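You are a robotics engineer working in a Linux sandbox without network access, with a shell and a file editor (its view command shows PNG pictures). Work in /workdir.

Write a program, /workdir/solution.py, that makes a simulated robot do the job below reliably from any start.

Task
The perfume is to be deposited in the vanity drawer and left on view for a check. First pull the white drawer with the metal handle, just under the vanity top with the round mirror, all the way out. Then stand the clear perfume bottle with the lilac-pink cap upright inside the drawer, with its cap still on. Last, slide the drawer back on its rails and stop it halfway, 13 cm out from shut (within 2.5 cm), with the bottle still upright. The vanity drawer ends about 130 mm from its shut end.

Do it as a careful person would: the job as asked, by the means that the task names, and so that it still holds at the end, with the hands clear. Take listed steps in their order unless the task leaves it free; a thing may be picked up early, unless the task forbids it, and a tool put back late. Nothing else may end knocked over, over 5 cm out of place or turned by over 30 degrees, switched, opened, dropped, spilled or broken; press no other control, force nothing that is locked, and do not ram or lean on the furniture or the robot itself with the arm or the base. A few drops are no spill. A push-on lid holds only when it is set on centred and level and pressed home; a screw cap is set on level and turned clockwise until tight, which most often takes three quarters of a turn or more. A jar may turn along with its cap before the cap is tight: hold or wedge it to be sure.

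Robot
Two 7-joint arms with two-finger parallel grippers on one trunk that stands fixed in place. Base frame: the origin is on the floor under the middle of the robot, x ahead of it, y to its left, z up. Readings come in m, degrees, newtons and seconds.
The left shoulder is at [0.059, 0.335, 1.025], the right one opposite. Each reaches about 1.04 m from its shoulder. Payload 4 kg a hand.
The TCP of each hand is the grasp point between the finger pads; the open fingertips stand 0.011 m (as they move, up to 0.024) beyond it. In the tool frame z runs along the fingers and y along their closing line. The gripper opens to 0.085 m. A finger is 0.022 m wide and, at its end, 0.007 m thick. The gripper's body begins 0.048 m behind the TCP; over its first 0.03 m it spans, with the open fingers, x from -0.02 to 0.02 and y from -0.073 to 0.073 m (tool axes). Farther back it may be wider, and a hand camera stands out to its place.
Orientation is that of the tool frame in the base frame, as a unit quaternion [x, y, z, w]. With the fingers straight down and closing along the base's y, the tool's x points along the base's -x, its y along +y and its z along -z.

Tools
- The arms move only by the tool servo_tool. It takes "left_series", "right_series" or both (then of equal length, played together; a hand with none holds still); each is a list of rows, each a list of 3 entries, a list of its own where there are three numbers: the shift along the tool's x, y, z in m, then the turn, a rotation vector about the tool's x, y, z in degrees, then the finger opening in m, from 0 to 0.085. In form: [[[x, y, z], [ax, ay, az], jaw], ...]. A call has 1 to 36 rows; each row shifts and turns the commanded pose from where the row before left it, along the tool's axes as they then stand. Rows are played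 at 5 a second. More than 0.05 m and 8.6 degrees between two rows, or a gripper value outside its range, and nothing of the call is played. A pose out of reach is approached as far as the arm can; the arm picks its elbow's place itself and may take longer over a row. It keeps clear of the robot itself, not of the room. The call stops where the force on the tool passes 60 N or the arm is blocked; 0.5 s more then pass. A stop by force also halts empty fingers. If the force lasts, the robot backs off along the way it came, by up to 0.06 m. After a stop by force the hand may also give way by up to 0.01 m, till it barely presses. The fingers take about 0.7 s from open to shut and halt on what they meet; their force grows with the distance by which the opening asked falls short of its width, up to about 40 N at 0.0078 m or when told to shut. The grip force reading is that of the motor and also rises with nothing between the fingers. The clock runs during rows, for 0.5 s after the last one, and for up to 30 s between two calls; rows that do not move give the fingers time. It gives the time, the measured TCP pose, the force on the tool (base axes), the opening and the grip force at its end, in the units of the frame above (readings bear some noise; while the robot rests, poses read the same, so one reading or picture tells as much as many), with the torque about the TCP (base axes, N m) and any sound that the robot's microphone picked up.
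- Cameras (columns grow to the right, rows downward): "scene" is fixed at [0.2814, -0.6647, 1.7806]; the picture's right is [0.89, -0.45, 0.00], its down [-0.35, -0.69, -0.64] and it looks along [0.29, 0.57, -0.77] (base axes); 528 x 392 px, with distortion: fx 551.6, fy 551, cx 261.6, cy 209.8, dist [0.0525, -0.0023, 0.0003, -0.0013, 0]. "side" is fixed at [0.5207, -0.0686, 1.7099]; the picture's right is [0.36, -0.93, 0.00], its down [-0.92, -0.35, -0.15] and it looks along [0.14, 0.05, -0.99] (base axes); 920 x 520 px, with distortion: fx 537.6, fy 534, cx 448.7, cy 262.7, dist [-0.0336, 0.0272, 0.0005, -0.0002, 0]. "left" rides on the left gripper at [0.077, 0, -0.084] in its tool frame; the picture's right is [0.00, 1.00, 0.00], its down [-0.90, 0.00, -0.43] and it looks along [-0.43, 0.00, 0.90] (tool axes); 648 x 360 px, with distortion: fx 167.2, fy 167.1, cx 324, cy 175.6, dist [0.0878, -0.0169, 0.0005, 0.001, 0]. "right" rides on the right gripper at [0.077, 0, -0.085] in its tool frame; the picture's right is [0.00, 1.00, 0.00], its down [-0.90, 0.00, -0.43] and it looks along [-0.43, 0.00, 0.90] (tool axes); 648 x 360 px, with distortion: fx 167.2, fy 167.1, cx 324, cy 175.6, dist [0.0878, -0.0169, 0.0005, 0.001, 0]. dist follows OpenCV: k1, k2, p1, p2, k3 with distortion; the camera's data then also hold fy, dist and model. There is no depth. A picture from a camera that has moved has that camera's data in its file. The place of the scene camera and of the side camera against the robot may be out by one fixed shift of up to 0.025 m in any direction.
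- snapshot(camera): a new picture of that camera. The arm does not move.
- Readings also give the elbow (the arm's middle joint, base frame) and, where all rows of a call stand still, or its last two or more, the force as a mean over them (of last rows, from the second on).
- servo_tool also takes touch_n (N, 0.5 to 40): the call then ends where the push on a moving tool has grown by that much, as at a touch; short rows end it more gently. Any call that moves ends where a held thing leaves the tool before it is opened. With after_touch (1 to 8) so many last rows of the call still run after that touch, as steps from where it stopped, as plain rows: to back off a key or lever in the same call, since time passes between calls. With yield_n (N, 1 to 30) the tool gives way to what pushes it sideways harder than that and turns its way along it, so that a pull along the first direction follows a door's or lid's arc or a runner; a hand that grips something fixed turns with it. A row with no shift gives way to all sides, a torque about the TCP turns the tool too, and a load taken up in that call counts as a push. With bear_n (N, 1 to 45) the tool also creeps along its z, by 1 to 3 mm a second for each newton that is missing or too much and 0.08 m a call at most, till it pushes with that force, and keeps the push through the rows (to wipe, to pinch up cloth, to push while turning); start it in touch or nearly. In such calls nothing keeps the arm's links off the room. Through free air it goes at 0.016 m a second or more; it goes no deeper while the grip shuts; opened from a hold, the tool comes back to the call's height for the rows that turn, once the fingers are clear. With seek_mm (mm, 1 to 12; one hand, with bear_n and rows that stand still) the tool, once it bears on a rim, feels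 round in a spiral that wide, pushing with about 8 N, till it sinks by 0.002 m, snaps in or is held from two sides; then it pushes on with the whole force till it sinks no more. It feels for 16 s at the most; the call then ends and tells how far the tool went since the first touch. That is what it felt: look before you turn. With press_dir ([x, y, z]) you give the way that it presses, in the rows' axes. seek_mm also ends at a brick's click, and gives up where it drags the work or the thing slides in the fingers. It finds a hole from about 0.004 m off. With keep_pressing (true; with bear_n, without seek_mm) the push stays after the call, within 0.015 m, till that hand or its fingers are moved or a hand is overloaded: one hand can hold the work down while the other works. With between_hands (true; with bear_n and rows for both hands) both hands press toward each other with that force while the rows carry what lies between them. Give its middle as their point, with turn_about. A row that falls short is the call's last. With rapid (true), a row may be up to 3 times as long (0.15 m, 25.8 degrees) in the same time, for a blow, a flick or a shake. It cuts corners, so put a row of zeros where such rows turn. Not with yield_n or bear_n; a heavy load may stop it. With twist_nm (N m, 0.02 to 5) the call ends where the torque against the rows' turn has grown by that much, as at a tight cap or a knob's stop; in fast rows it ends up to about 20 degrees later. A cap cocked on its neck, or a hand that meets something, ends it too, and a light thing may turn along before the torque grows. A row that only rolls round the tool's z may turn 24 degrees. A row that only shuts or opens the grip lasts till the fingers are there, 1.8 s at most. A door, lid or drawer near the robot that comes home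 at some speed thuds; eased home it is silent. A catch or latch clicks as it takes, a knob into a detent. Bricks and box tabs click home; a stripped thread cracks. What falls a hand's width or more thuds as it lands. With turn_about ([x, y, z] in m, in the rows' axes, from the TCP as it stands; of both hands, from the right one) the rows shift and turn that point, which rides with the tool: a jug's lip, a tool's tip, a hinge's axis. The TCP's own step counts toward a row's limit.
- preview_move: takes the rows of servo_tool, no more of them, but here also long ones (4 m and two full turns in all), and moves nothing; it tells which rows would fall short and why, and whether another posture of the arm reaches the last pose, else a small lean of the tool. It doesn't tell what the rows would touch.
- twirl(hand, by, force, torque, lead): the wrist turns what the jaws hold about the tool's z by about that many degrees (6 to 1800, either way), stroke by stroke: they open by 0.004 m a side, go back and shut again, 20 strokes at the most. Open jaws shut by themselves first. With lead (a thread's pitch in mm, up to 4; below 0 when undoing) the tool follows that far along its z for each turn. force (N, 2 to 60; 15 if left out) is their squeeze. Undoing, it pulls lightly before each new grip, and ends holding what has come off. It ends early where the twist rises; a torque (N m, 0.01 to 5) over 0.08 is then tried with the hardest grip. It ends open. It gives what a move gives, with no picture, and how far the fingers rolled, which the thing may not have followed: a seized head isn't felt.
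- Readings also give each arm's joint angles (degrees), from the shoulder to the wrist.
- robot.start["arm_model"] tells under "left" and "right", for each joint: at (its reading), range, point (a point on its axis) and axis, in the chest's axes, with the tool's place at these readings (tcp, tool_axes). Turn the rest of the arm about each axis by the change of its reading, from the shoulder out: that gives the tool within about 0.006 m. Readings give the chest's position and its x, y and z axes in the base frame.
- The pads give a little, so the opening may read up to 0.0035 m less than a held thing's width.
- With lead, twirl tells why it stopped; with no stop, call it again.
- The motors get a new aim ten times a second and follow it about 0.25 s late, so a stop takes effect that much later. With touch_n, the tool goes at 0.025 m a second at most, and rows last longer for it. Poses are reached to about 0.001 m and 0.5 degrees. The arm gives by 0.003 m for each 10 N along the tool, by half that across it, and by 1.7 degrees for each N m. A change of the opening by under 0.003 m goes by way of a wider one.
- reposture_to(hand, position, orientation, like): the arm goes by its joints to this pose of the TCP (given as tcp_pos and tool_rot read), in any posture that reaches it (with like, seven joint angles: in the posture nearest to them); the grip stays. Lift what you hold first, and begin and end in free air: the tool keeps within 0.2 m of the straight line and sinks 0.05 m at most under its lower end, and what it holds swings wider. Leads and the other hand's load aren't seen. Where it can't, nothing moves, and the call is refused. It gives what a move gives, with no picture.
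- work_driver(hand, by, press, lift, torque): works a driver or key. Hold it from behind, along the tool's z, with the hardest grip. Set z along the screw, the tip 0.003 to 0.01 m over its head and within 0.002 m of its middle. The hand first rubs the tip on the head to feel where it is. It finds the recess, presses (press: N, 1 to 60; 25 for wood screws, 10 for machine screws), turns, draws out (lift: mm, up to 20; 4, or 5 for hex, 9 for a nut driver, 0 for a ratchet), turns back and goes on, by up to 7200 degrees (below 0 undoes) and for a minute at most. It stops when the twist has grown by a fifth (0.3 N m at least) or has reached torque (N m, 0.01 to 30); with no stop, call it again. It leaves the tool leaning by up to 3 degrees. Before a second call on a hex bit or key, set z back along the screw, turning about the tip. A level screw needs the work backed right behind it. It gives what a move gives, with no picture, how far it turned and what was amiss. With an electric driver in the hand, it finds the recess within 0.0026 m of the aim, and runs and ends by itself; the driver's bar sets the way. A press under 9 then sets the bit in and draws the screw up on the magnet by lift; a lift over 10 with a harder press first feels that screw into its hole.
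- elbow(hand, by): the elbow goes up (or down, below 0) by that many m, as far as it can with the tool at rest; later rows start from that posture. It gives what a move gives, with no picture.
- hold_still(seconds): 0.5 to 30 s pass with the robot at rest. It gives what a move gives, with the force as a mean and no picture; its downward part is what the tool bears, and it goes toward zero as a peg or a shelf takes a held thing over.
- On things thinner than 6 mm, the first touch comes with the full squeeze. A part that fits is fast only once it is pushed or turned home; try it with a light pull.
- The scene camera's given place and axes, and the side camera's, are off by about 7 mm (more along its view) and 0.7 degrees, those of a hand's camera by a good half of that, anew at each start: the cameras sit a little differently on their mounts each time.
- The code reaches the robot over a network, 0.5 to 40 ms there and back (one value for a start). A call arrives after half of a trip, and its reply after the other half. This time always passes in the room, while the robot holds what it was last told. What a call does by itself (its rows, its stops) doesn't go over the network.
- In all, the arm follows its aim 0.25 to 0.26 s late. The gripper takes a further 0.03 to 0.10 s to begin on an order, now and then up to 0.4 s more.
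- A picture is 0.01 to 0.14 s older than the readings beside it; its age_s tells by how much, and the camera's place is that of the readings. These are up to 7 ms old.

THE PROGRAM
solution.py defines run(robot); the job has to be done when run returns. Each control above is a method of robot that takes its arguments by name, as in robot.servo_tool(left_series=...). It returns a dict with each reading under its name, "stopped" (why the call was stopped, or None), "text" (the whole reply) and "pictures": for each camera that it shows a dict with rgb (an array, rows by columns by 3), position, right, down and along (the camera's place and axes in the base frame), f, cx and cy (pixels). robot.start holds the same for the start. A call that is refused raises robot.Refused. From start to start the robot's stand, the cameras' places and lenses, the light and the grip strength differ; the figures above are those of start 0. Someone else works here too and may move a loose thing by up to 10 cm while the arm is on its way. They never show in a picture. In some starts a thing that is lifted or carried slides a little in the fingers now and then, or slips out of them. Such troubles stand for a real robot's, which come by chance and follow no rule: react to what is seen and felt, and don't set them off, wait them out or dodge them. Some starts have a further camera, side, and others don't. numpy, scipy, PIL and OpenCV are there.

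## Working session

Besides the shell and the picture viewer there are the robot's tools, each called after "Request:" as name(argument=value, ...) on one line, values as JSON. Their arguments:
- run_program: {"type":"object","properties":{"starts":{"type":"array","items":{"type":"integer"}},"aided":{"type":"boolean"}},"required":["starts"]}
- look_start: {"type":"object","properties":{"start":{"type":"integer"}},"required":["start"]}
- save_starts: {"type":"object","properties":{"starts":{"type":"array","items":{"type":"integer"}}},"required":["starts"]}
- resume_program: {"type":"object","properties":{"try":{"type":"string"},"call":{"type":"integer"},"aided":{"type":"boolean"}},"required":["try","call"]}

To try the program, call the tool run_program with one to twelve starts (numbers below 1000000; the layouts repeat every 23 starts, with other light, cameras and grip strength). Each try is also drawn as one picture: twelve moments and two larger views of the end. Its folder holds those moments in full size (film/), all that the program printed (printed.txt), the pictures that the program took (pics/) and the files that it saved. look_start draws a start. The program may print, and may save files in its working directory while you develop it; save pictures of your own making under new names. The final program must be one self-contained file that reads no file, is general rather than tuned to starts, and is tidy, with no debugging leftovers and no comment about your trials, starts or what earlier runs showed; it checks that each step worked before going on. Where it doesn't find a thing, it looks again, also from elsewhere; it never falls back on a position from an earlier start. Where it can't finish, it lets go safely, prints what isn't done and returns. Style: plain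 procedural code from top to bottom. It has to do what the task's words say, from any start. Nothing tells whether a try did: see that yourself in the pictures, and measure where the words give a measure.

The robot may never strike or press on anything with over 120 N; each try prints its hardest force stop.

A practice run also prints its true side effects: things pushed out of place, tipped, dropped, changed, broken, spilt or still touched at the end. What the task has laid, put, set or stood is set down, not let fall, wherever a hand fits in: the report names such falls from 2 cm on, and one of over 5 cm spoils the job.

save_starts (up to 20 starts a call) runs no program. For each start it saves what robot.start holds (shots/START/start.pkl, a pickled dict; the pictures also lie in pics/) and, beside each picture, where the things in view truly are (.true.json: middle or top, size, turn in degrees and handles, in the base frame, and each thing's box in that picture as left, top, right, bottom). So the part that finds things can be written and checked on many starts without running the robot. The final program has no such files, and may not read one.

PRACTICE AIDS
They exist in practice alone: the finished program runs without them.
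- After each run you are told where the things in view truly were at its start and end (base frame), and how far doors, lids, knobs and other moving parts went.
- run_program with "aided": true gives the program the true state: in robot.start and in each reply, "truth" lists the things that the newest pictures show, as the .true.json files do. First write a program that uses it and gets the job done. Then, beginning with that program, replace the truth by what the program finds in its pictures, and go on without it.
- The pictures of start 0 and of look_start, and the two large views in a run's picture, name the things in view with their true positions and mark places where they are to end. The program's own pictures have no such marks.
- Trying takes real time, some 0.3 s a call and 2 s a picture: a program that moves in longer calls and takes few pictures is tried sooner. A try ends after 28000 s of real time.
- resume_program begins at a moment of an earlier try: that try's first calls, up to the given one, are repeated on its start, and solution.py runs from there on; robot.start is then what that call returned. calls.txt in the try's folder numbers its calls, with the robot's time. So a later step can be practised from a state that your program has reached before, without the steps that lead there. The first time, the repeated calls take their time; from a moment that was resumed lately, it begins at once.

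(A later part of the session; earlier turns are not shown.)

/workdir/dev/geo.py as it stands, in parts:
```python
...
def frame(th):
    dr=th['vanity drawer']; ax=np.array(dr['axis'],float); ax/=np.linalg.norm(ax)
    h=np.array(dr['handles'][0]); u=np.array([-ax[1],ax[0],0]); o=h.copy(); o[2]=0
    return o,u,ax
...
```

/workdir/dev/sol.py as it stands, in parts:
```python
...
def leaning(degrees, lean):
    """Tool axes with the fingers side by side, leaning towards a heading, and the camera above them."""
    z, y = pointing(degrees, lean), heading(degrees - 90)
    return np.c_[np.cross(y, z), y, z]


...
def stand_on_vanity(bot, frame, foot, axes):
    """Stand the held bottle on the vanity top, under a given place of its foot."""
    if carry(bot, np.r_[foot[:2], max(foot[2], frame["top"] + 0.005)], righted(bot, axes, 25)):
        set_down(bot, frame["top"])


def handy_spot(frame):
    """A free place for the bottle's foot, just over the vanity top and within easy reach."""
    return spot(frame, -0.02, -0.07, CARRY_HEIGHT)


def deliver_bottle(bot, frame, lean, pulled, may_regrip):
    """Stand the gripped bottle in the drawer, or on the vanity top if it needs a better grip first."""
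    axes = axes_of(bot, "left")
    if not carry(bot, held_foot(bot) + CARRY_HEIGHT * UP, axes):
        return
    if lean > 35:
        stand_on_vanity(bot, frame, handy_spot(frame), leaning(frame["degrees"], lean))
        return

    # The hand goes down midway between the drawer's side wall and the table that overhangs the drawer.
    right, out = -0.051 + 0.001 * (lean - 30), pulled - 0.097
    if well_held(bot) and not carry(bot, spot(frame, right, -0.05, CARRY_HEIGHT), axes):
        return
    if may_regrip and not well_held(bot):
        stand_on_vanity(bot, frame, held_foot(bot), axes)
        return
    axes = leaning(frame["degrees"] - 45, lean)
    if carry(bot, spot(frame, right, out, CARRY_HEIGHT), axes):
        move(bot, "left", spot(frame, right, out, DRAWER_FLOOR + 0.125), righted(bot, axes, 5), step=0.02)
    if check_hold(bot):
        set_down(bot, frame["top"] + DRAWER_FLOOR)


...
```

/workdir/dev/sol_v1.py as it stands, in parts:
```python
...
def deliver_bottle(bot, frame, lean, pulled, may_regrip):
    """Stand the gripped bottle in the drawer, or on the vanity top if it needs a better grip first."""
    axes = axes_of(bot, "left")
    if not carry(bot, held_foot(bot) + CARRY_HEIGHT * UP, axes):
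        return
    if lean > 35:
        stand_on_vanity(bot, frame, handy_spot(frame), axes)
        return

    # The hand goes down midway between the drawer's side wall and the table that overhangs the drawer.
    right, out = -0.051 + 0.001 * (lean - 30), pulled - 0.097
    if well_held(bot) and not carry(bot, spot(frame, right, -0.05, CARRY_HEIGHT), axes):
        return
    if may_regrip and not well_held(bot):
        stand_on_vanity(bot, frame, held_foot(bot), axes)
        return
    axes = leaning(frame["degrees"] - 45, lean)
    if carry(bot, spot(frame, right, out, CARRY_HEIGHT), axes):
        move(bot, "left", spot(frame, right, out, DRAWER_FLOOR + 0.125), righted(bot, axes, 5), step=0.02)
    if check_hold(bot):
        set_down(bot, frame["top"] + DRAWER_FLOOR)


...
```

```bash
cd /workdir/dev && python - <<'E'
s=open('sol.py').read()
s=s.replace('''        stand_on_vanity(bot, frame, handy_spot(frame), leaning(frame["degrees"], lean))
        return

    # The hand''','''        stand_on_vanity(bot, frame, handy_spot(frame), axes)
        return

    # The hand''')
open('sol.py','w').write(s)
import re
p=open('prelude.py').read()
p=re.sub(r'CASES = .*','CASES = [(0, -0.10, 0), (-0.10, 0, 0), (0.02, -0.098, 0), (-0.09, 0.03, 0), (0.1, 0, 0)]',p,count=1)
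open('prelude.py','w').write(p)
E
cat sol.py prelude.py wrap.py > ../solution.py; cd ..; python -c "import ast;ast.parse(open('solution.py').read())"
```

```text
(no output)
```

Request:
run_program(starts=[140,141,142,145,147,150])

```text
start 140: the program ran to its end; ended at 133 s after 85 calls; force stops 0; side effects: none; picture: runs/014_start140/film.png
truly, at the start (base frame, m): vanity drawer middle [0.86, 0.232, 0.626], slid to 0.0 (shut 0.0, open 0.26); perfume bottle middle [0.824, 0.202, 0.788], turned -45.0 degrees; dropper teat middle [0.632, 0.29, 0.766], slid to -0.0 (shut 0.0, open 0.002); dropper teat middle [0.583, 0.338, 0.766], slid to -0.0 (shut 0.0, open 0.002); dropper teat middle [0.529, 0.365, 0.77], slid to -0.0 (shut 0.0, open 0.002); short dropper middle [0.656, 0.32, 0.765], turned -41.0 degrees; dropper teat middle [0.526, 0.368, 0.77], slid to -0.0 (shut 0.0, open 0.002); short dropper middle [0.607, 0.368, 0.765], turned -42.0 degrees; unused small amber bottle middle [0.655, 0.342, 0.784], turned 5.0 degrees; dropper teat middle [0.693, 0.243, 0.766], slid to -0.0 (shut 0.0, open 0.002); dropper teat middle [0.691, 0.246, 0.765], slid to -0.0 (shut 0.0, open 0.002); unused small amber bottle middle [0.706, 0.29, 0.784], turned 55.0 degrees; begun small amber bottle middle [0.598, 0.395, 0.784], turned -45.0 degrees; long dropper middle [0.572, 0.417, 0.763], turned -42.0 degrees; short dropper middle [0.72, 0.271, 0.765], turned -46.0 degrees; large amber bottle middle [0.547, 0.455, 0.811], turned -45.0 degrees
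truly, at the end (base frame, m): vanity drawer middle [0.769, 0.141, 0.626], slid to 0.1294 (shut 0.0, open 0.26); perfume bottle middle [0.702, 0.092, 0.614], turned -90.0 degrees; dropper teat middle [0.693, 0.243, 0.766], slid to -0.0 (shut 0.0, open 0.002); short dropper middle [0.72, 0.271, 0.765], turned -46.0 degrees; unused small amber bottle middle [0.706, 0.29, 0.784], turned 55.0 degrees; perfume cap middle [0.702, 0.092, 0.651], turned -90.0 degrees; dropper teat middle [0.632, 0.29, 0.766], slid to -0.0 (shut 0.0, open 0.002); short dropper middle [0.656, 0.32, 0.765], turned -41.0 degrees; unused small amber bottle middle [0.655, 0.342, 0.784], turned 5.0 degrees; dropper teat middle [0.583, 0.338, 0.766], slid to -0.0 (shut 0.0, open 0.002); short dropper middle [0.607, 0.368, 0.765], turned -42.0 degrees; begun small amber bottle middle [0.598, 0.395, 0.784], turned -45.0 degrees; dropper teat middle [0.529, 0.365, 0.77], slid to -0.0 (shut 0.0, open 0.002); long dropper middle [0.572, 0.417, 0.763], turned -42.0 degrees; dropper teat middle [0.902, -0.031, 0.885], slid to -0.0 (shut 0.0, open 0.002); large amber bottle middle [0.547, 0.455, 0.811], turned -45.0 degrees
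truly, parts that move: vanity drawer slides from 0 (shut) to 260 (open) mm: 0 at the start, 0 to 260 on the way, 129.4 at the end; dropper teat slides from 0 (shut) to 2 (open) mm: -0 at the start, -0 to -0 on the way, -0 at the end
prelude (-0.1, 0, 0) [-45.  30.] [0.754 0.272 0.824]
Done: the perfume stands in the drawer, which is 128 mm out.

start 141: the program ran to its end; ended at 185 s after 123 calls; force stops 0; side effects: none; picture: runs/014_start141/film.png
truly, at the start (base frame, m): vanity drawer middle [0.896, 0.126, 0.626], slid to 0.0 (shut 0.0, open 0.26); perfume bottle middle [0.859, 0.095, 0.788], turned -45.0 degrees; dropper teat middle [0.565, 0.259, 0.77], slid to -0.0 (shut 0.0, open 0.002); dropper teat middle [0.562, 0.262, 0.77], slid to -0.0 (shut 0.0, open 0.002); dropper teat middle [0.618, 0.232, 0.766], slid to -0.0 (shut 0.0, open 0.002); dropper teat middle [0.615, 0.234, 0.765], slid to -0.0 (shut 0.0, open 0.002); long dropper middle [0.607, 0.31, 0.763], turned -42.0 degrees; large amber bottle middle [0.583, 0.349, 0.811], turned -45.0 degrees; short dropper middle [0.643, 0.262, 0.765], turned -42.0 degrees; begun small amber bottle middle [0.633, 0.289, 0.784], turned -45.0 degrees; dropper teat middle [0.665, 0.186, 0.765], slid to -0.0 (shut 0.0, open 0.002); dropper teat middle [0.667, 0.184, 0.766], slid to -0.0 (shut 0.0, open 0.002); unused small amber bottle middle [0.69, 0.236, 0.784], turned 5.0 degrees; short dropper middle [0.692, 0.214, 0.765], turned -41.0 degrees; unused small amber bottle middle [0.741, 0.183, 0.784], turned 55.0 degrees; dropper teat middle [0.726, 0.139, 0.765], slid to -0.0 (shut 0.0, open 0.002)
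truly, at the end (base frame, m): vanity drawer middle [0.803, 0.033, 0.626], slid to 0.131 (shut 0.0, open 0.26); perfume bottle middle [0.738, -0.014, 0.614], turned -43.0 degrees; dropper teat middle [0.729, 0.137, 0.766], slid to -0.0 (shut 0.0, open 0.002); dropper teat middle [0.726, 0.139, 0.765], slid to -0.0 (shut 0.0, open 0.002); short dropper middle [0.755, 0.165, 0.765], turned -46.0 degrees; unused small amber bottle middle [0.741, 0.183, 0.784], turned 55.0 degrees; perfume cap middle [0.738, -0.014, 0.651], turned -43.0 degrees; dropper teat middle [0.667, 0.184, 0.766], slid to -0.0 (shut 0.0, open 0.002); dropper teat middle [0.665, 0.186, 0.765], slid to -0.0 (shut 0.0, open 0.002); short dropper middle [0.692, 0.214, 0.765], turned -41.0 degrees; unused small amber bottle middle [0.69, 0.236, 0.784], turned 5.0 degrees; dropper teat middle [0.618, 0.232, 0.766], slid to -0.0 (shut 0.0, open 0.002); dropper teat middle [0.615, 0.234, 0.765], slid to -0.0 (shut 0.0, open 0.002); short dropper middle [0.643, 0.262, 0.765], turned -42.0 degrees; begun small amber bottle middle [0.633, 0.289, 0.784], turned -45.0 degrees; dropper teat middle [0.565, 0.259, 0.77], slid to -0.0 (shut 0.0, open 0.002)
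truly, parts that move: vanity drawer slides from 0 (shut) to 260 (open) mm: 0 at the start, 0 to 259.9 on the way, 131 at the end; dropper teat slides from 0 (shut) to 2 (open) mm: -0 at the start, -0 to -0 on the way, -0 at the end; hair clip's sprung leg turns from 0 (shut) to 14 (open) degrees: -0 at the start, -0 to -0 on the way, -0 at the end
prelude (0.02, -0.098, 0) [ 0. 47.] [0.942 0.15  0.824]
Done: the perfume stands in the drawer, which is 130 mm out.

start 142: the program ran to its end; ended at 134 s after 85 calls; force stops 0; side effects: none; picture: runs/014_start142/film.png
truly, at the start (base frame, m): vanity drawer middle [0.895, 0.197, 0.626], slid to 0.0 (shut 0.0, open 0.26); perfume bottle middle [0.859, 0.167, 0.788], turned -45.0 degrees; dropper teat middle [0.564, 0.33, 0.77], slid to -0.0 (shut 0.0, open 0.002); dropper teat middle [0.561, 0.333, 0.77], slid to -0.0 (shut 0.0, open 0.002); dropper teat middle [0.618, 0.303, 0.766], slid to -0.0 (shut 0.0, open 0.002); long dropper middle [0.607, 0.381, 0.763], turned -42.0 degrees; short dropper middle [0.642, 0.333, 0.765], turned -42.0 degrees; large amber bottle middle [0.583, 0.42, 0.811], turned -45.0 degrees; begun small amber bottle middle [0.633, 0.36, 0.784], turned -45.0 degrees; dropper teat middle [0.667, 0.255, 0.766], slid to -0.0 (shut 0.0, open 0.002); short dropper middle [0.692, 0.285, 0.765], turned -41.0 degrees; unused small amber bottle middle [0.69, 0.307, 0.784], turned 5.0 degrees; dropper teat middle [0.728, 0.208, 0.766], slid to -0.0 (shut 0.0, open 0.002); unused small amber bottle middle [0.741, 0.254, 0.784], turned 55.0 degrees; short dropper middle [0.755, 0.236, 0.765], turned -46.0 degrees; hair clip's sprung leg middle [0.646, 0.579, 1.083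], turned to -0.0 degrees (shut 0.0, open 14.0)
truly, at the end (base frame, m): vanity drawer middle [0.802, 0.103, 0.626], slid to 0.1328 (shut 0.0, open 0.26); perfume bottle middle [0.735, 0.069, 0.614], turned -88.0 degrees; vanity drawer top [0.815, 0.119, 0.581], turned -45.0 degrees; dropper teat middle [0.728, 0.208, 0.766], slid to -0.0 (shut 0.0, open 0.002); dropper teat middle [0.726, 0.21, 0.765], slid to -0.0 (shut 0.0, open 0.002); short dropper middle [0.755, 0.236, 0.765], turned -46.0 degrees; unused small amber bottle middle [0.741, 0.254, 0.784], turned 55.0 degrees; dropper teat middle [0.667, 0.255, 0.766], slid to -0.0 (shut 0.0, open 0.002); short dropper middle [0.692, 0.285, 0.765], turned -41.0 degrees; perfume cap middle [0.735, 0.069, 0.651], turned -88.0 degrees; unused small amber bottle middle [0.69, 0.307, 0.784], turned 5.0 degrees; dropper teat middle [0.618, 0.303, 0.766], slid to -0.0 (shut 0.0, open 0.002); short dropper middle [0.642, 0.333, 0.765], turned -42.0 degrees; begun small amber bottle middle [0.633, 0.36, 0.784], turned -45.0 degrees; dropper teat middle [0.564, 0.33, 0.77], slid to -0.0 (shut 0.0, open 0.002); long dropper middle [0.607, 0.381, 0.763], turned -42.0 degrees
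truly, parts that move: vanity drawer slides from 0 (shut) to 260 (open) mm: 0 at the start, 0 to 259.9 on the way, 132.8 at the end; dropper teat slides from 0 (shut) to 2 (open) mm: -0 at the start, -0 to -0 on the way, -0 at the end; hair clip's sprung leg turns from 0 (shut) to 14 (open) degrees: -0 at the start, -0 to -0 on the way, -0 at the end
prelude (-0.09, 0.03, 0) [-44.  30.] [0.774 0.208 0.823]
Done: the perfume stands in the drawer, which is 132 mm out.

start 145: the program ran to its end; ended at 180 s after 125 calls; force stops 0; side effects: none; picture: runs/014_start145/film.png
truly, at the start (base frame, m): vanity drawer middle [0.895, 0.197, 0.626], slid to 0.0 (shut 0.0, open 0.26); perfume bottle middle [0.859, 0.167, 0.788], turned -45.0 degrees; dropper teat middle [0.564, 0.33, 0.77], slid to -0.0 (shut 0.0, open 0.002); dropper teat middle [0.561, 0.333, 0.77], slid to -0.0 (shut 0.0, open 0.002); dropper teat middle [0.618, 0.303, 0.766], slid to -0.0 (shut 0.0, open 0.002); dropper teat middle [0.615, 0.305, 0.765], slid to -0.0 (shut 0.0, open 0.002); dropper teat middle [0.667, 0.255, 0.766], slid to -0.0 (shut 0.0, open 0.002); dropper teat middle [0.665, 0.257, 0.765], slid to -0.0 (shut 0.0, open 0.002); short dropper middle [0.642, 0.333, 0.765], turned -42.0 degrees; long dropper middle [0.607, 0.381, 0.763], turned -42.0 degrees; begun small amber bottle middle [0.633, 0.36, 0.784], turned -45.0 degrees; short dropper middle [0.692, 0.285, 0.765], turned -41.0 degrees; unused small amber bottle middle [0.69, 0.307, 0.784], turned 5.0 degrees; large amber bottle middle [0.583, 0.42, 0.811], turned -45.0 degrees; dropper teat middle [0.726, 0.21, 0.765], slid to -0.0 (shut 0.0, open 0.002); dropper teat middle [0.728, 0.208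, 0.766], slid to -0.0 (shut 0.0, open 0.002)
truly, at the end (base frame, m): vanity drawer middle [0.803, 0.104, 0.626], slid to 0.1311 (shut 0.0, open 0.26); perfume bottle middle [0.737, 0.065, 0.614], turned -90.0 degrees; dropper teat middle [0.728, 0.208, 0.766], slid to -0.0 (shut 0.0, open 0.002); dropper teat middle [0.726, 0.21, 0.765], slid to -0.0 (shut 0.0, open 0.002); short dropper middle [0.755, 0.236, 0.765], turned -46.0 degrees; unused small amber bottle middle [0.741, 0.254, 0.784], turned 55.0 degrees; dropper teat middle [0.667, 0.255, 0.766], slid to -0.0 (shut 0.0, open 0.002); perfume cap middle [0.737, 0.065, 0.651], turned -90.0 degrees; short dropper middle [0.692, 0.285, 0.765], turned -41.0 degrees; unused small amber bottle middle [0.69, 0.307, 0.784], turned 5.0 degrees; dropper teat middle [0.618, 0.303, 0.766], slid to -0.0 (shut 0.0, open 0.002); short dropper middle [0.642, 0.333, 0.765], turned -42.0 degrees; begun small amber bottle middle [0.633, 0.36, 0.784], turned -45.0 degrees; dropper teat middle [0.564, 0.33, 0.77], slid to -0.0 (shut 0.0, open 0.002); long dropper middle [0.607, 0.381, 0.763], turned -42.0 degrees; large amber bottle middle [0.583, 0.42, 0.811], turned -45.0 degrees
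truly, parts that move: vanity drawer slides from 0 (shut) to 260 (open) mm: 0 at the start, 0 to 260 on the way, 131.1 at the end; dropper teat slides from 0 (shut) to 2 (open) mm: -0 at the start, -0 to -0 on the way, -0 at the end; hair clip's sprung leg turns from 0 (shut) to 14 (open) degrees: -0 at the start, -0 to -0 on the way, -0 at the end
prelude (0, -0.1, 0) [ 1. 49.] [0.93  0.238 0.823]
Done: the perfume stands in the drawer, which is 131 mm out.

start 147: the program ran to its end; ended at 177 s after 123 calls; force stops 0; side effects: none; picture: runs/014_start147/film.png
truly, at the start (base frame, m): vanity drawer middle [0.896, 0.126, 0.626], slid to 0.0 (shut 0.0, open 0.26); perfume bottle middle [0.859, 0.096, 0.788], turned -45.0 degrees; dropper teat middle [0.564, 0.259, 0.77], slid to -0.0 (shut 0.0, open 0.002); dropper teat middle [0.561, 0.262, 0.77], slid to -0.0 (shut 0.0, open 0.002); dropper teat middle [0.618, 0.232, 0.766], slid to -0.0 (shut 0.0, open 0.002); dropper teat middle [0.615, 0.234, 0.765], slid to -0.0 (shut 0.0, open 0.002); long dropper middle [0.607, 0.311, 0.763], turned -42.0 degrees; short dropper middle [0.643, 0.262, 0.765], turned -42.0 degrees; dropper teat middle [0.667, 0.184, 0.766], slid to -0.0 (shut 0.0, open 0.002); dropper teat middle [0.665, 0.186, 0.765], slid to -0.0 (shut 0.0, open 0.002); begun small amber bottle middle [0.633, 0.289, 0.784], turned -45.0 degrees; large amber bottle middle [0.583, 0.349, 0.811], turned -45.0 degrees; short dropper middle [0.692, 0.214, 0.765], turned -41.0 degrees; unused small amber bottle middle [0.69, 0.236, 0.784], turned 5.0 degrees; dropper teat middle [0.726, 0.14, 0.765], slid to -0.0 (shut 0.0, open 0.002); dropper teat middle [0.729, 0.137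, 0.766], slid to -0.0 (shut 0.0, open 0.002)
truly, at the end (base frame, m): vanity drawer middle [0.803, 0.034, 0.626], slid to 0.131 (shut 0.0, open 0.26); perfume bottle middle [0.735, -0.011, 0.614], turned -90.0 degrees; dropper teat middle [0.729, 0.137, 0.766], slid to -0.0 (shut 0.0, open 0.002); dropper teat middle [0.726, 0.14, 0.765], slid to -0.0 (shut 0.0, open 0.002); short dropper middle [0.755, 0.165, 0.765], turned -46.0 degrees; unused small amber bottle middle [0.741, 0.184, 0.784], turned 55.0 degrees; dropper teat middle [0.667, 0.184, 0.766], slid to -0.0 (shut 0.0, open 0.002); perfume cap middle [0.735, -0.011, 0.651], turned -90.0 degrees; short dropper middle [0.692, 0.214, 0.765], turned -41.0 degrees; unused small amber bottle middle [0.69, 0.236, 0.784], turned 5.0 degrees; dropper teat middle [0.618, 0.232, 0.766], slid to -0.0 (shut 0.0, open 0.002); short dropper middle [0.643, 0.262, 0.765], turned -42.0 degrees; begun small amber bottle middle [0.633, 0.289, 0.784], turned -45.0 degrees; dropper teat middle [0.564, 0.259, 0.77], slid to -0.0 (shut 0.0, open 0.002); dropper teat middle [0.561, 0.262, 0.77], slid to -0.0 (shut 0.0, open 0.002); long dropper middle [0.607, 0.311, 0.763], turned -42.0 degrees
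truly, parts that move: vanity drawer slides from 0 (shut) to 260 (open) mm: 0 at the start, 0 to 259.9 on the way, 131 at the end; dropper teat slides from 0 (shut) to 2 (open) mm: -0 at the start, -0 to -0 on the way, -0 at the end
prelude (-0.09, 0.03, 0) [-44.  30.] [0.774 0.137 0.823]
Done: the perfume stands in the drawer, which is 130 mm out.

start 150: the program ran to its end; ended at 153 s after 104 calls; force stops 0; side effects: none; picture: runs/014_start150/film.png
truly, at the start (base frame, m): vanity drawer middle [0.896, 0.126, 0.626], slid to 0.0 (shut 0.0, open 0.26); perfume bottle middle [0.859, 0.096, 0.788], turned -45.0 degrees; dropper teat middle [0.564, 0.259, 0.77], slid to -0.0 (shut 0.0, open 0.002); dropper teat middle [0.561, 0.262, 0.77], slid to -0.0 (shut 0.0, open 0.002); dropper teat middle [0.618, 0.232, 0.766], slid to -0.0 (shut 0.0, open 0.002); dropper teat middle [0.667, 0.184, 0.766], slid to -0.0 (shut 0.0, open 0.002); long dropper middle [0.607, 0.311, 0.763], turned -42.0 degrees; short dropper middle [0.643, 0.262, 0.765], turned -42.0 degrees; begun small amber bottle middle [0.633, 0.289, 0.784], turned -45.0 degrees; large amber bottle middle [0.583, 0.349, 0.811], turned -45.0 degrees; short dropper middle [0.692, 0.214, 0.765], turned -41.0 degrees; unused small amber bottle middle [0.69, 0.236, 0.784], turned 5.0 degrees; unused small amber bottle middle [0.741, 0.184, 0.784], turned 55.0 degrees; dropper teat middle [0.729, 0.137, 0.766], slid to -0.0 (shut 0.0, open 0.002); short dropper middle [0.755, 0.165, 0.765], turned -46.0 degrees; hair clip's sprung leg middle [0.646, 0.508, 1.083], turned to -0.0 degrees (shut 0.0, open 14.0)
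truly, at the end (base frame, m): vanity drawer middle [0.804, 0.035, 0.626], slid to 0.1295 (shut 0.0, open 0.26); perfume bottle middle [0.739, -0.01, 0.614], turned -90.0 degrees; vanity drawer top [0.817, 0.051, 0.581], turned -45.0 degrees; dropper teat middle [0.729, 0.137, 0.766], slid to -0.0 (shut 0.0, open 0.002); dropper teat middle [0.726, 0.14, 0.765], slid to -0.0 (shut 0.0, open 0.002); short dropper middle [0.755, 0.165, 0.765], turned -46.0 degrees; unused small amber bottle middle [0.741, 0.184, 0.784], turned 55.0 degrees; dropper teat middle [0.667, 0.184, 0.766], slid to -0.0 (shut 0.0, open 0.002); perfume cap middle [0.739, -0.01, 0.651], turned -90.0 degrees; short dropper middle [0.692, 0.214, 0.765], turned -41.0 degrees; unused small amber bottle middle [0.69, 0.236, 0.784], turned 5.0 degrees; dropper teat middle [0.618, 0.232, 0.766], slid to -0.0 (shut 0.0, open 0.002); short dropper middle [0.643, 0.262, 0.765], turned -42.0 degrees; begun small amber bottle middle [0.633, 0.289, 0.784], turned -45.0 degrees; dropper teat middle [0.564, 0.259, 0.77], slid to -0.0 (shut 0.0, open 0.002); dropper teat middle [0.561, 0.262, 0.77], slid to -0.0 (shut 0.0, open 0.002)
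truly, parts that move: vanity drawer slides from 0 (shut) to 260 (open) mm: 0 at the start, 0 to 260 on the way, 129.5 at the end; dropper teat slides from 0 (shut) to 2 (open) mm: -0 at the start, -0 to -0 on the way, -0 at the end; hair clip's sprung leg turns from 0 (shut) to 14 (open) degrees: -0 at the start, -0 to -0 on the way, -0 at the end
prelude (-0.09, 0.03, 0) [-44.  30.] [0.774 0.137 0.824]
Done: the perfume stands in the drawer, which is 128 mm out.
```

```bash
cd /workdir && for s in 142 145 147; do echo == $s; sed -n '/=== main/,$p' runs/014_start$s/log.txt | sed -n '/pull_drawer_out \[/,$p' | grep -E "carry|set_down|held_foot|well_held|match_cap|> grip|release|deliver" | grep -v snap | uniq | sed -E 's/ T\[[^]]*\]//; s/stopped in row ([0-9]+).*/st\1/; s/ l ([a-z_]+)[^ ]*/ \1/' | cut -c1-110; done
```

```text
== 142
> match_cap {'centre': [0.7746, 0.2043, 0.8235], 'axis': [0.0065, 0.0094, 0.9999], 'misfit': 0.2714}
> grip_bottle 30.0
> held_foot [0.7748, 0.2031, 0.7541]
62 t98.6 carry p[0.7741, 0.2027, 0.8229] F[0.2, -0.2, -0.8] o0.0266 g36.8 
> held_foot [0.7742, 0.2046, 0.7871]
> well_held True
64 t100.4 carry p[0.7972, 0.1182, 0.8176] F[0.1, -0.1, -0.2] o0.0266 g36.5 
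> held_foot [0.793, 0.1232, 0.7816]
> well_held True
66 t103.2 carry p[0.6444, -0.0375, 0.8181] F[0.8, -0.2, -1.5] o0.0266 g36.6 
68 t105.1 deliver_bottle p[0.6469, -0.0291, 0.7068] F[0.6, 0.3, -1.2] o0.0266 g36.6 
> held_foot [0.6451, -0.0178, 0.6699]
70 t110.6 set_down p[0.6454, -0.0304, 0.6199] F[-0.3, 0.1, -1.1] o0.0266 g36.6 st24
> held_foot [0.6436, -0.0188, 0.5836]
72 t112.2 set_jaw p[0.6443, -0.0302, 0.6199] F[-0.6, 0.0, 0.3] o0.0423 g0.1 
73 t116.0 release_bottle p[0.6458, -0.0298, 0.6999] F[1.6, -0.9, -0.7] o0.0423 g0.1 
74 t118.2 release_bottle p[0.6253, -0.0535, 0.8908] F[0.1, 0.3, 0.8] o0.0423 g0.1 
> match_cap {'centre': [0.6443, -0.0203, 0.6511], 'axis': [-0.0157, 0.0718, 0.9973], 'misfit': 0.2862}
> match_cap {'centre': [0.7353, 0.0699, 0.6485], 'axis': [-0.0797, 0.0156, 0.9967], 'misfit': 0.2351}
== 145
> match_cap {'centre': [0.9298, 0.2368, 0.8241], 'axis': [0.0366, 0.0156, 0.9992], 'misfit': 0.3456}
> grip_bottle 47.732
> held_foot [0.9292, 0.2371, 0.7539]
62 t99.1 carry p[0.9295, 0.2368, 0.8208] F[-0.6, -0.1, -1.2] o0.0363 g29.8 
64 t101.3 carry p[0.8332, 0.1088, 0.8234] F[1.4, -0.3, 2.7] o0.0253 g29.8 
> held_foot [0.8123, 0.0869, 0.7643]
66 t102.5 set_down p[0.833, 0.1088, 0.8233] F[-0.1, 0.2, 1.5] o0.0247 g29.6 st2
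> held_foot [0.7975, 0.1062, 0.7611]
68 t104.1 set_jaw p[0.8331, 0.11, 0.8234] F[0.4, 0.2, 0.3] o0.0419 g0.1 
69 t107.8 release_bottle p[0.8346, 0.1099, 0.9032] F[-0.5, 0.1, 0.0] o0.0419 g0.0 
70 t108.6 release_bottle p[0.8118, 0.0901, 0.8937] F[0.7, 0.9, 0.1] o0.0419 g0.0 
> match_cap {'centre': [0.8373, 0.1189, 0.8233], 'axis': [0.0051, 0.0046, 1.0], 'misfit': 0.2589}
> grip_bottle 30.0
> held_foot [0.8375, 0.1192, 0.7544]
81 t122.7 carry p[0.8373, 0.119, 0.823] F[1.0, 0.9, -0.8] o0.0311 g29.6 
> held_foot [0.8371, 0.1185, 0.7852]
> well_held True
83 t124.1 carry p[0.7967, 0.1208, 0.8233] F[-0.2, 1.2, 0.8] o0.0278 g29.1 
> held_foot [0.7914, 0.1247, 0.7528]
> well_held False
> held_foot [0.7914, 0.1247, 0.7528]
85 t124.9 carry p[0.796, 0.1197, 0.8266] F[0.8, 0.4, -0.6] o0.027 g29.6 
> held_foot [0.7914, 0.1241, 0.7567]
87 t126.2 set_down p[0.7964, 0.1201, 0.823] F[0.1, -0.3, 0.7] o0.027 g29.6 st4
> held_foot [0.7911, 0.1242, 0.7542]
89 t127.9 set_jaw p[0.7964, 0.12, 0.823] F[0.0, -1.2, 0.2] o0.0423 g0.0 
90 t132.4 release_bottle p[0.7966, 0.1203, 0.9023] F[0.0, -0.1, -1.5] o0.0423 g0.0 
91 t133.8 release_bottle p[0.7755, 0.0991, 0.8949] F[0.5, 0.0, 0.4] o0.0423 g0.0 
> match_cap {'centre': [0.7925, 0.1227, 0.823], 'axis': [0.0051, 0.0176, 0.9998], 'misfit': 0.2994}
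> grip_bottle 30.0
> held_foot [0.7922, 0.1227, 0.7535]
102 t147.8 carry p[0.7917, 0.1228, 0.8217] F[0.3, 0.2, -1.4] o0.0276 g29.6 
> held_foot [0.7936, 0.1228, 0.7856]
> well_held True
104 t148.6 carry p[0.7944, 0.1191, 0.8191] F[0.6, 0.2, -1.0] o0.0276 g30.1 
> held_foot [0.7944, 0.119, 0.7832]
> well_held True
106 t151.4 carry p[0.6455, -0.0317, 0.8189] F[-0.2, 0.4, -0.9] o0.0267 g30.1 
108 t153.2 deliver_bottle p[0.6446, -0.0316, 0.7042] F[-0.6, -0.1, -0.4] o0.0267 g30.3 
> held_foot [0.6446, -0.0315, 0.6683]
110 t158.6 set_down p[0.6459, -0.0312, 0.6187] F[-0.3, 0.3, -0.3] o0.0263 g29.9 st24
> held_foot [0.6474, -0.0263, 0.583]
112 t160.2 set_jaw p[0.6458, -0.0311, 0.6187] F[-0.1, -0.3, 0.3] o0.0417 g0.1 
113 t163.9 release_bottle p[0.646, -0.0308, 0.6982] F[-0.2, 0.0, 0.4] o0.0417 g0.0 
114 t165.4 release_bottle p[0.6233, -0.0535, 0.8935] F[0.3, 0.3, -0.7] o0.0417 g0.0 
> match_cap {'centre': [0.6473, -0.0274, 0.6485], 'axis': [-0.0157, 0.0465, 0.9988], 'misfit': 0.3087}
> match_cap {'centre': [0.739, 0.0638, 0.6475], 'axis': [-0.0738, 0.0274, 0.9969], 'misfit': 0.2516}
== 147
> match_cap {'centre': [0.7732, 0.1323, 0.8234], 'axis': [0.0035, 0.0075, 1.0], 'misfit': 0.2848}
> grip_bottle 30.0
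> held_foot [0.7727, 0.1313, 0.7534]
62 t100.9 carry p[0.7727, 0.1314, 0.8211] F[-0.7, -0.2, -1.3] o0.0269 g28.9 
> held_foot [0.7757, 0.1317, 0.7594]
> well_held False
> held_foot [0.7757, 0.1317, 0.7594]
> well_held False
> held_foot [0.7757, 0.1317, 0.7594]
64 t101.8 carry p[0.7728, 0.1316, 0.8218] F[-0.3, 0.6, -0.8] o0.0269 g28.9 
> held_foot [0.7753, 0.1301, 0.7588]
66 t103.0 set_down p[0.7732, 0.132, 0.8185] F[0.4, 0.1, 0.2] o0.0269 g29.3 st3
> held_foot [0.7738, 0.1297, 0.7553]
68 t104.7 set_jaw p[0.7731, 0.1319, 0.8185] F[-0.9, 0.3, -0.5] o0.0423 g0.0 
69 t108.4 release_bottle p[0.7724, 0.1323, 0.8991] F[1.0, 0.7, 1.1] o0.0423 g0.0 
70 t109.3 release_bottle p[0.7519, 0.1115, 0.8944] F[0.2, 0.0, -0.4] o0.0423 g0.1 
> match_cap {'centre': [0.7742, 0.1305, 0.8234], 'axis': [0.0113, 0.0057, 0.9999], 'misfit': 0.2422}
> grip_bottle 30.0
> held_foot [0.7735, 0.1308, 0.7532]
81 t121.9 carry p[0.7729, 0.1308, 0.8206] F[-0.4, -0.2, -0.7] o0.027 g29.1 
> held_foot [0.7724, 0.1295, 0.7634]
> well_held False
> held_foot [0.7724, 0.1295, 0.7634]
> well_held False
> held_foot [0.7724, 0.1295, 0.7634]
83 t122.8 carry p[0.7739, 0.131, 0.8211] F[-0.6, -0.2, -1.3] o0.027 g29.0 
> held_foot [0.7733, 0.1303, 0.7629]
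85 t124.3 set_down p[0.7744, 0.1306, 0.8167] F[0.1, 0.1, 0.4] o0.027 g28.6 st4
> held_foot [0.773, 0.1301, 0.758]
87 t125.9 set_jaw p[0.7733, 0.1309, 0.8167] F[0.5, -0.2, -0.1] o0.0424 g0.0 
88 t129.7 release_bottle p[0.7731, 0.1303, 0.8971] F[0.2, 0.0, -0.3] o0.0424 g0.0 
89 t130.6 release_bottle p[0.752, 0.11, 0.8936] F[-1.6, 0.6, 0.5] o0.0424 g0.1 
> match_cap {'centre': [0.7744, 0.13, 0.8227], 'axis': [0.0053, 0.0039, 1.0], 'misfit': 0.2965}
> grip_bottle 30.0
> held_foot [0.773, 0.1297, 0.7542]
100 t143.4 carry p[0.772, 0.1297, 0.8213] F[-0.1, -0.2, -0.8] o0.0266 g28.9 
> held_foot [0.7698, 0.1287, 0.7849]
> well_held True
102 t145.1 carry p[0.7991, 0.0489, 0.8196] F[0.3, -1.1, -0.7] o0.0266 g29.1 
> held_foot [0.7988, 0.0487, 0.783]
> well_held True
104 t147.9 carry p[0.6454, -0.1021, 0.8213] F[0.7, 0.6, 0.1] o0.0266 g28.7 
106 t149.9 deliver_bottle p[0.6443, -0.101, 0.7042] F[-0.5, 0.0, -1.8] o0.0266 g28.1 
> held_foot [0.6436, -0.0988, 0.667]
108 t155.4 set_down p[0.6449, -0.1016, 0.6182] F[0.4, 0.1, 0.2] o0.0266 g29.0 st24
> held_foot [0.6468, -0.1012, 0.5811]
110 t157.2 set_jaw p[0.6439, -0.1007, 0.6182] F[-0.2, -0.1, -0.4] o0.0415 g0.1 
111 t161.0 release_bottle p[0.6435, -0.1014, 0.698] F[0.1, 0.1, 0.4] o0.0415 g0.1 
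112 t162.5 release_bottle p[0.6246, -0.1216, 0.8942] F[0.7, 0.3, -0.1] o0.0415 g0.1 
> match_cap {'centre': [0.6445, -0.1028, 0.65], 'axis': [-0.0272, 0.0423, 0.9987], 'misfit': 0.2241}
> match_cap {'centre': [0.7362, -0.0113, 0.648], 'axis': [-0.0592, 0.013, 0.9982], 'misfit': 0.2892}
```

```bash
cd /workdir && cp dev/sol.py solution.py && awk 'length>120{print FILENAME": "FNR": "length}' solution.py; python -m pyflakes solution.py 2>&1 | head; grep -nE "open\(|pickle|truth|imwrite|sleep" solution.py; wc -l solution.py; python - <<'E'
import ast,re
s=open('/workdir/solution.py').read(); t=ast.parse(s)
names=[n.name for n in t.body if isinstance(n,(ast.FunctionDef,ast.ClassDef))]+[n.targets[0].id for n in t.body if isinstance(n,ast.Assign)]
print('unused:',[n for n in names if len(re.findall(r'\b'+n+r'\b',s))<2])
E
```

```text
python3.13: No module named pyflakes
695 solution.py
unused: ['run']
```

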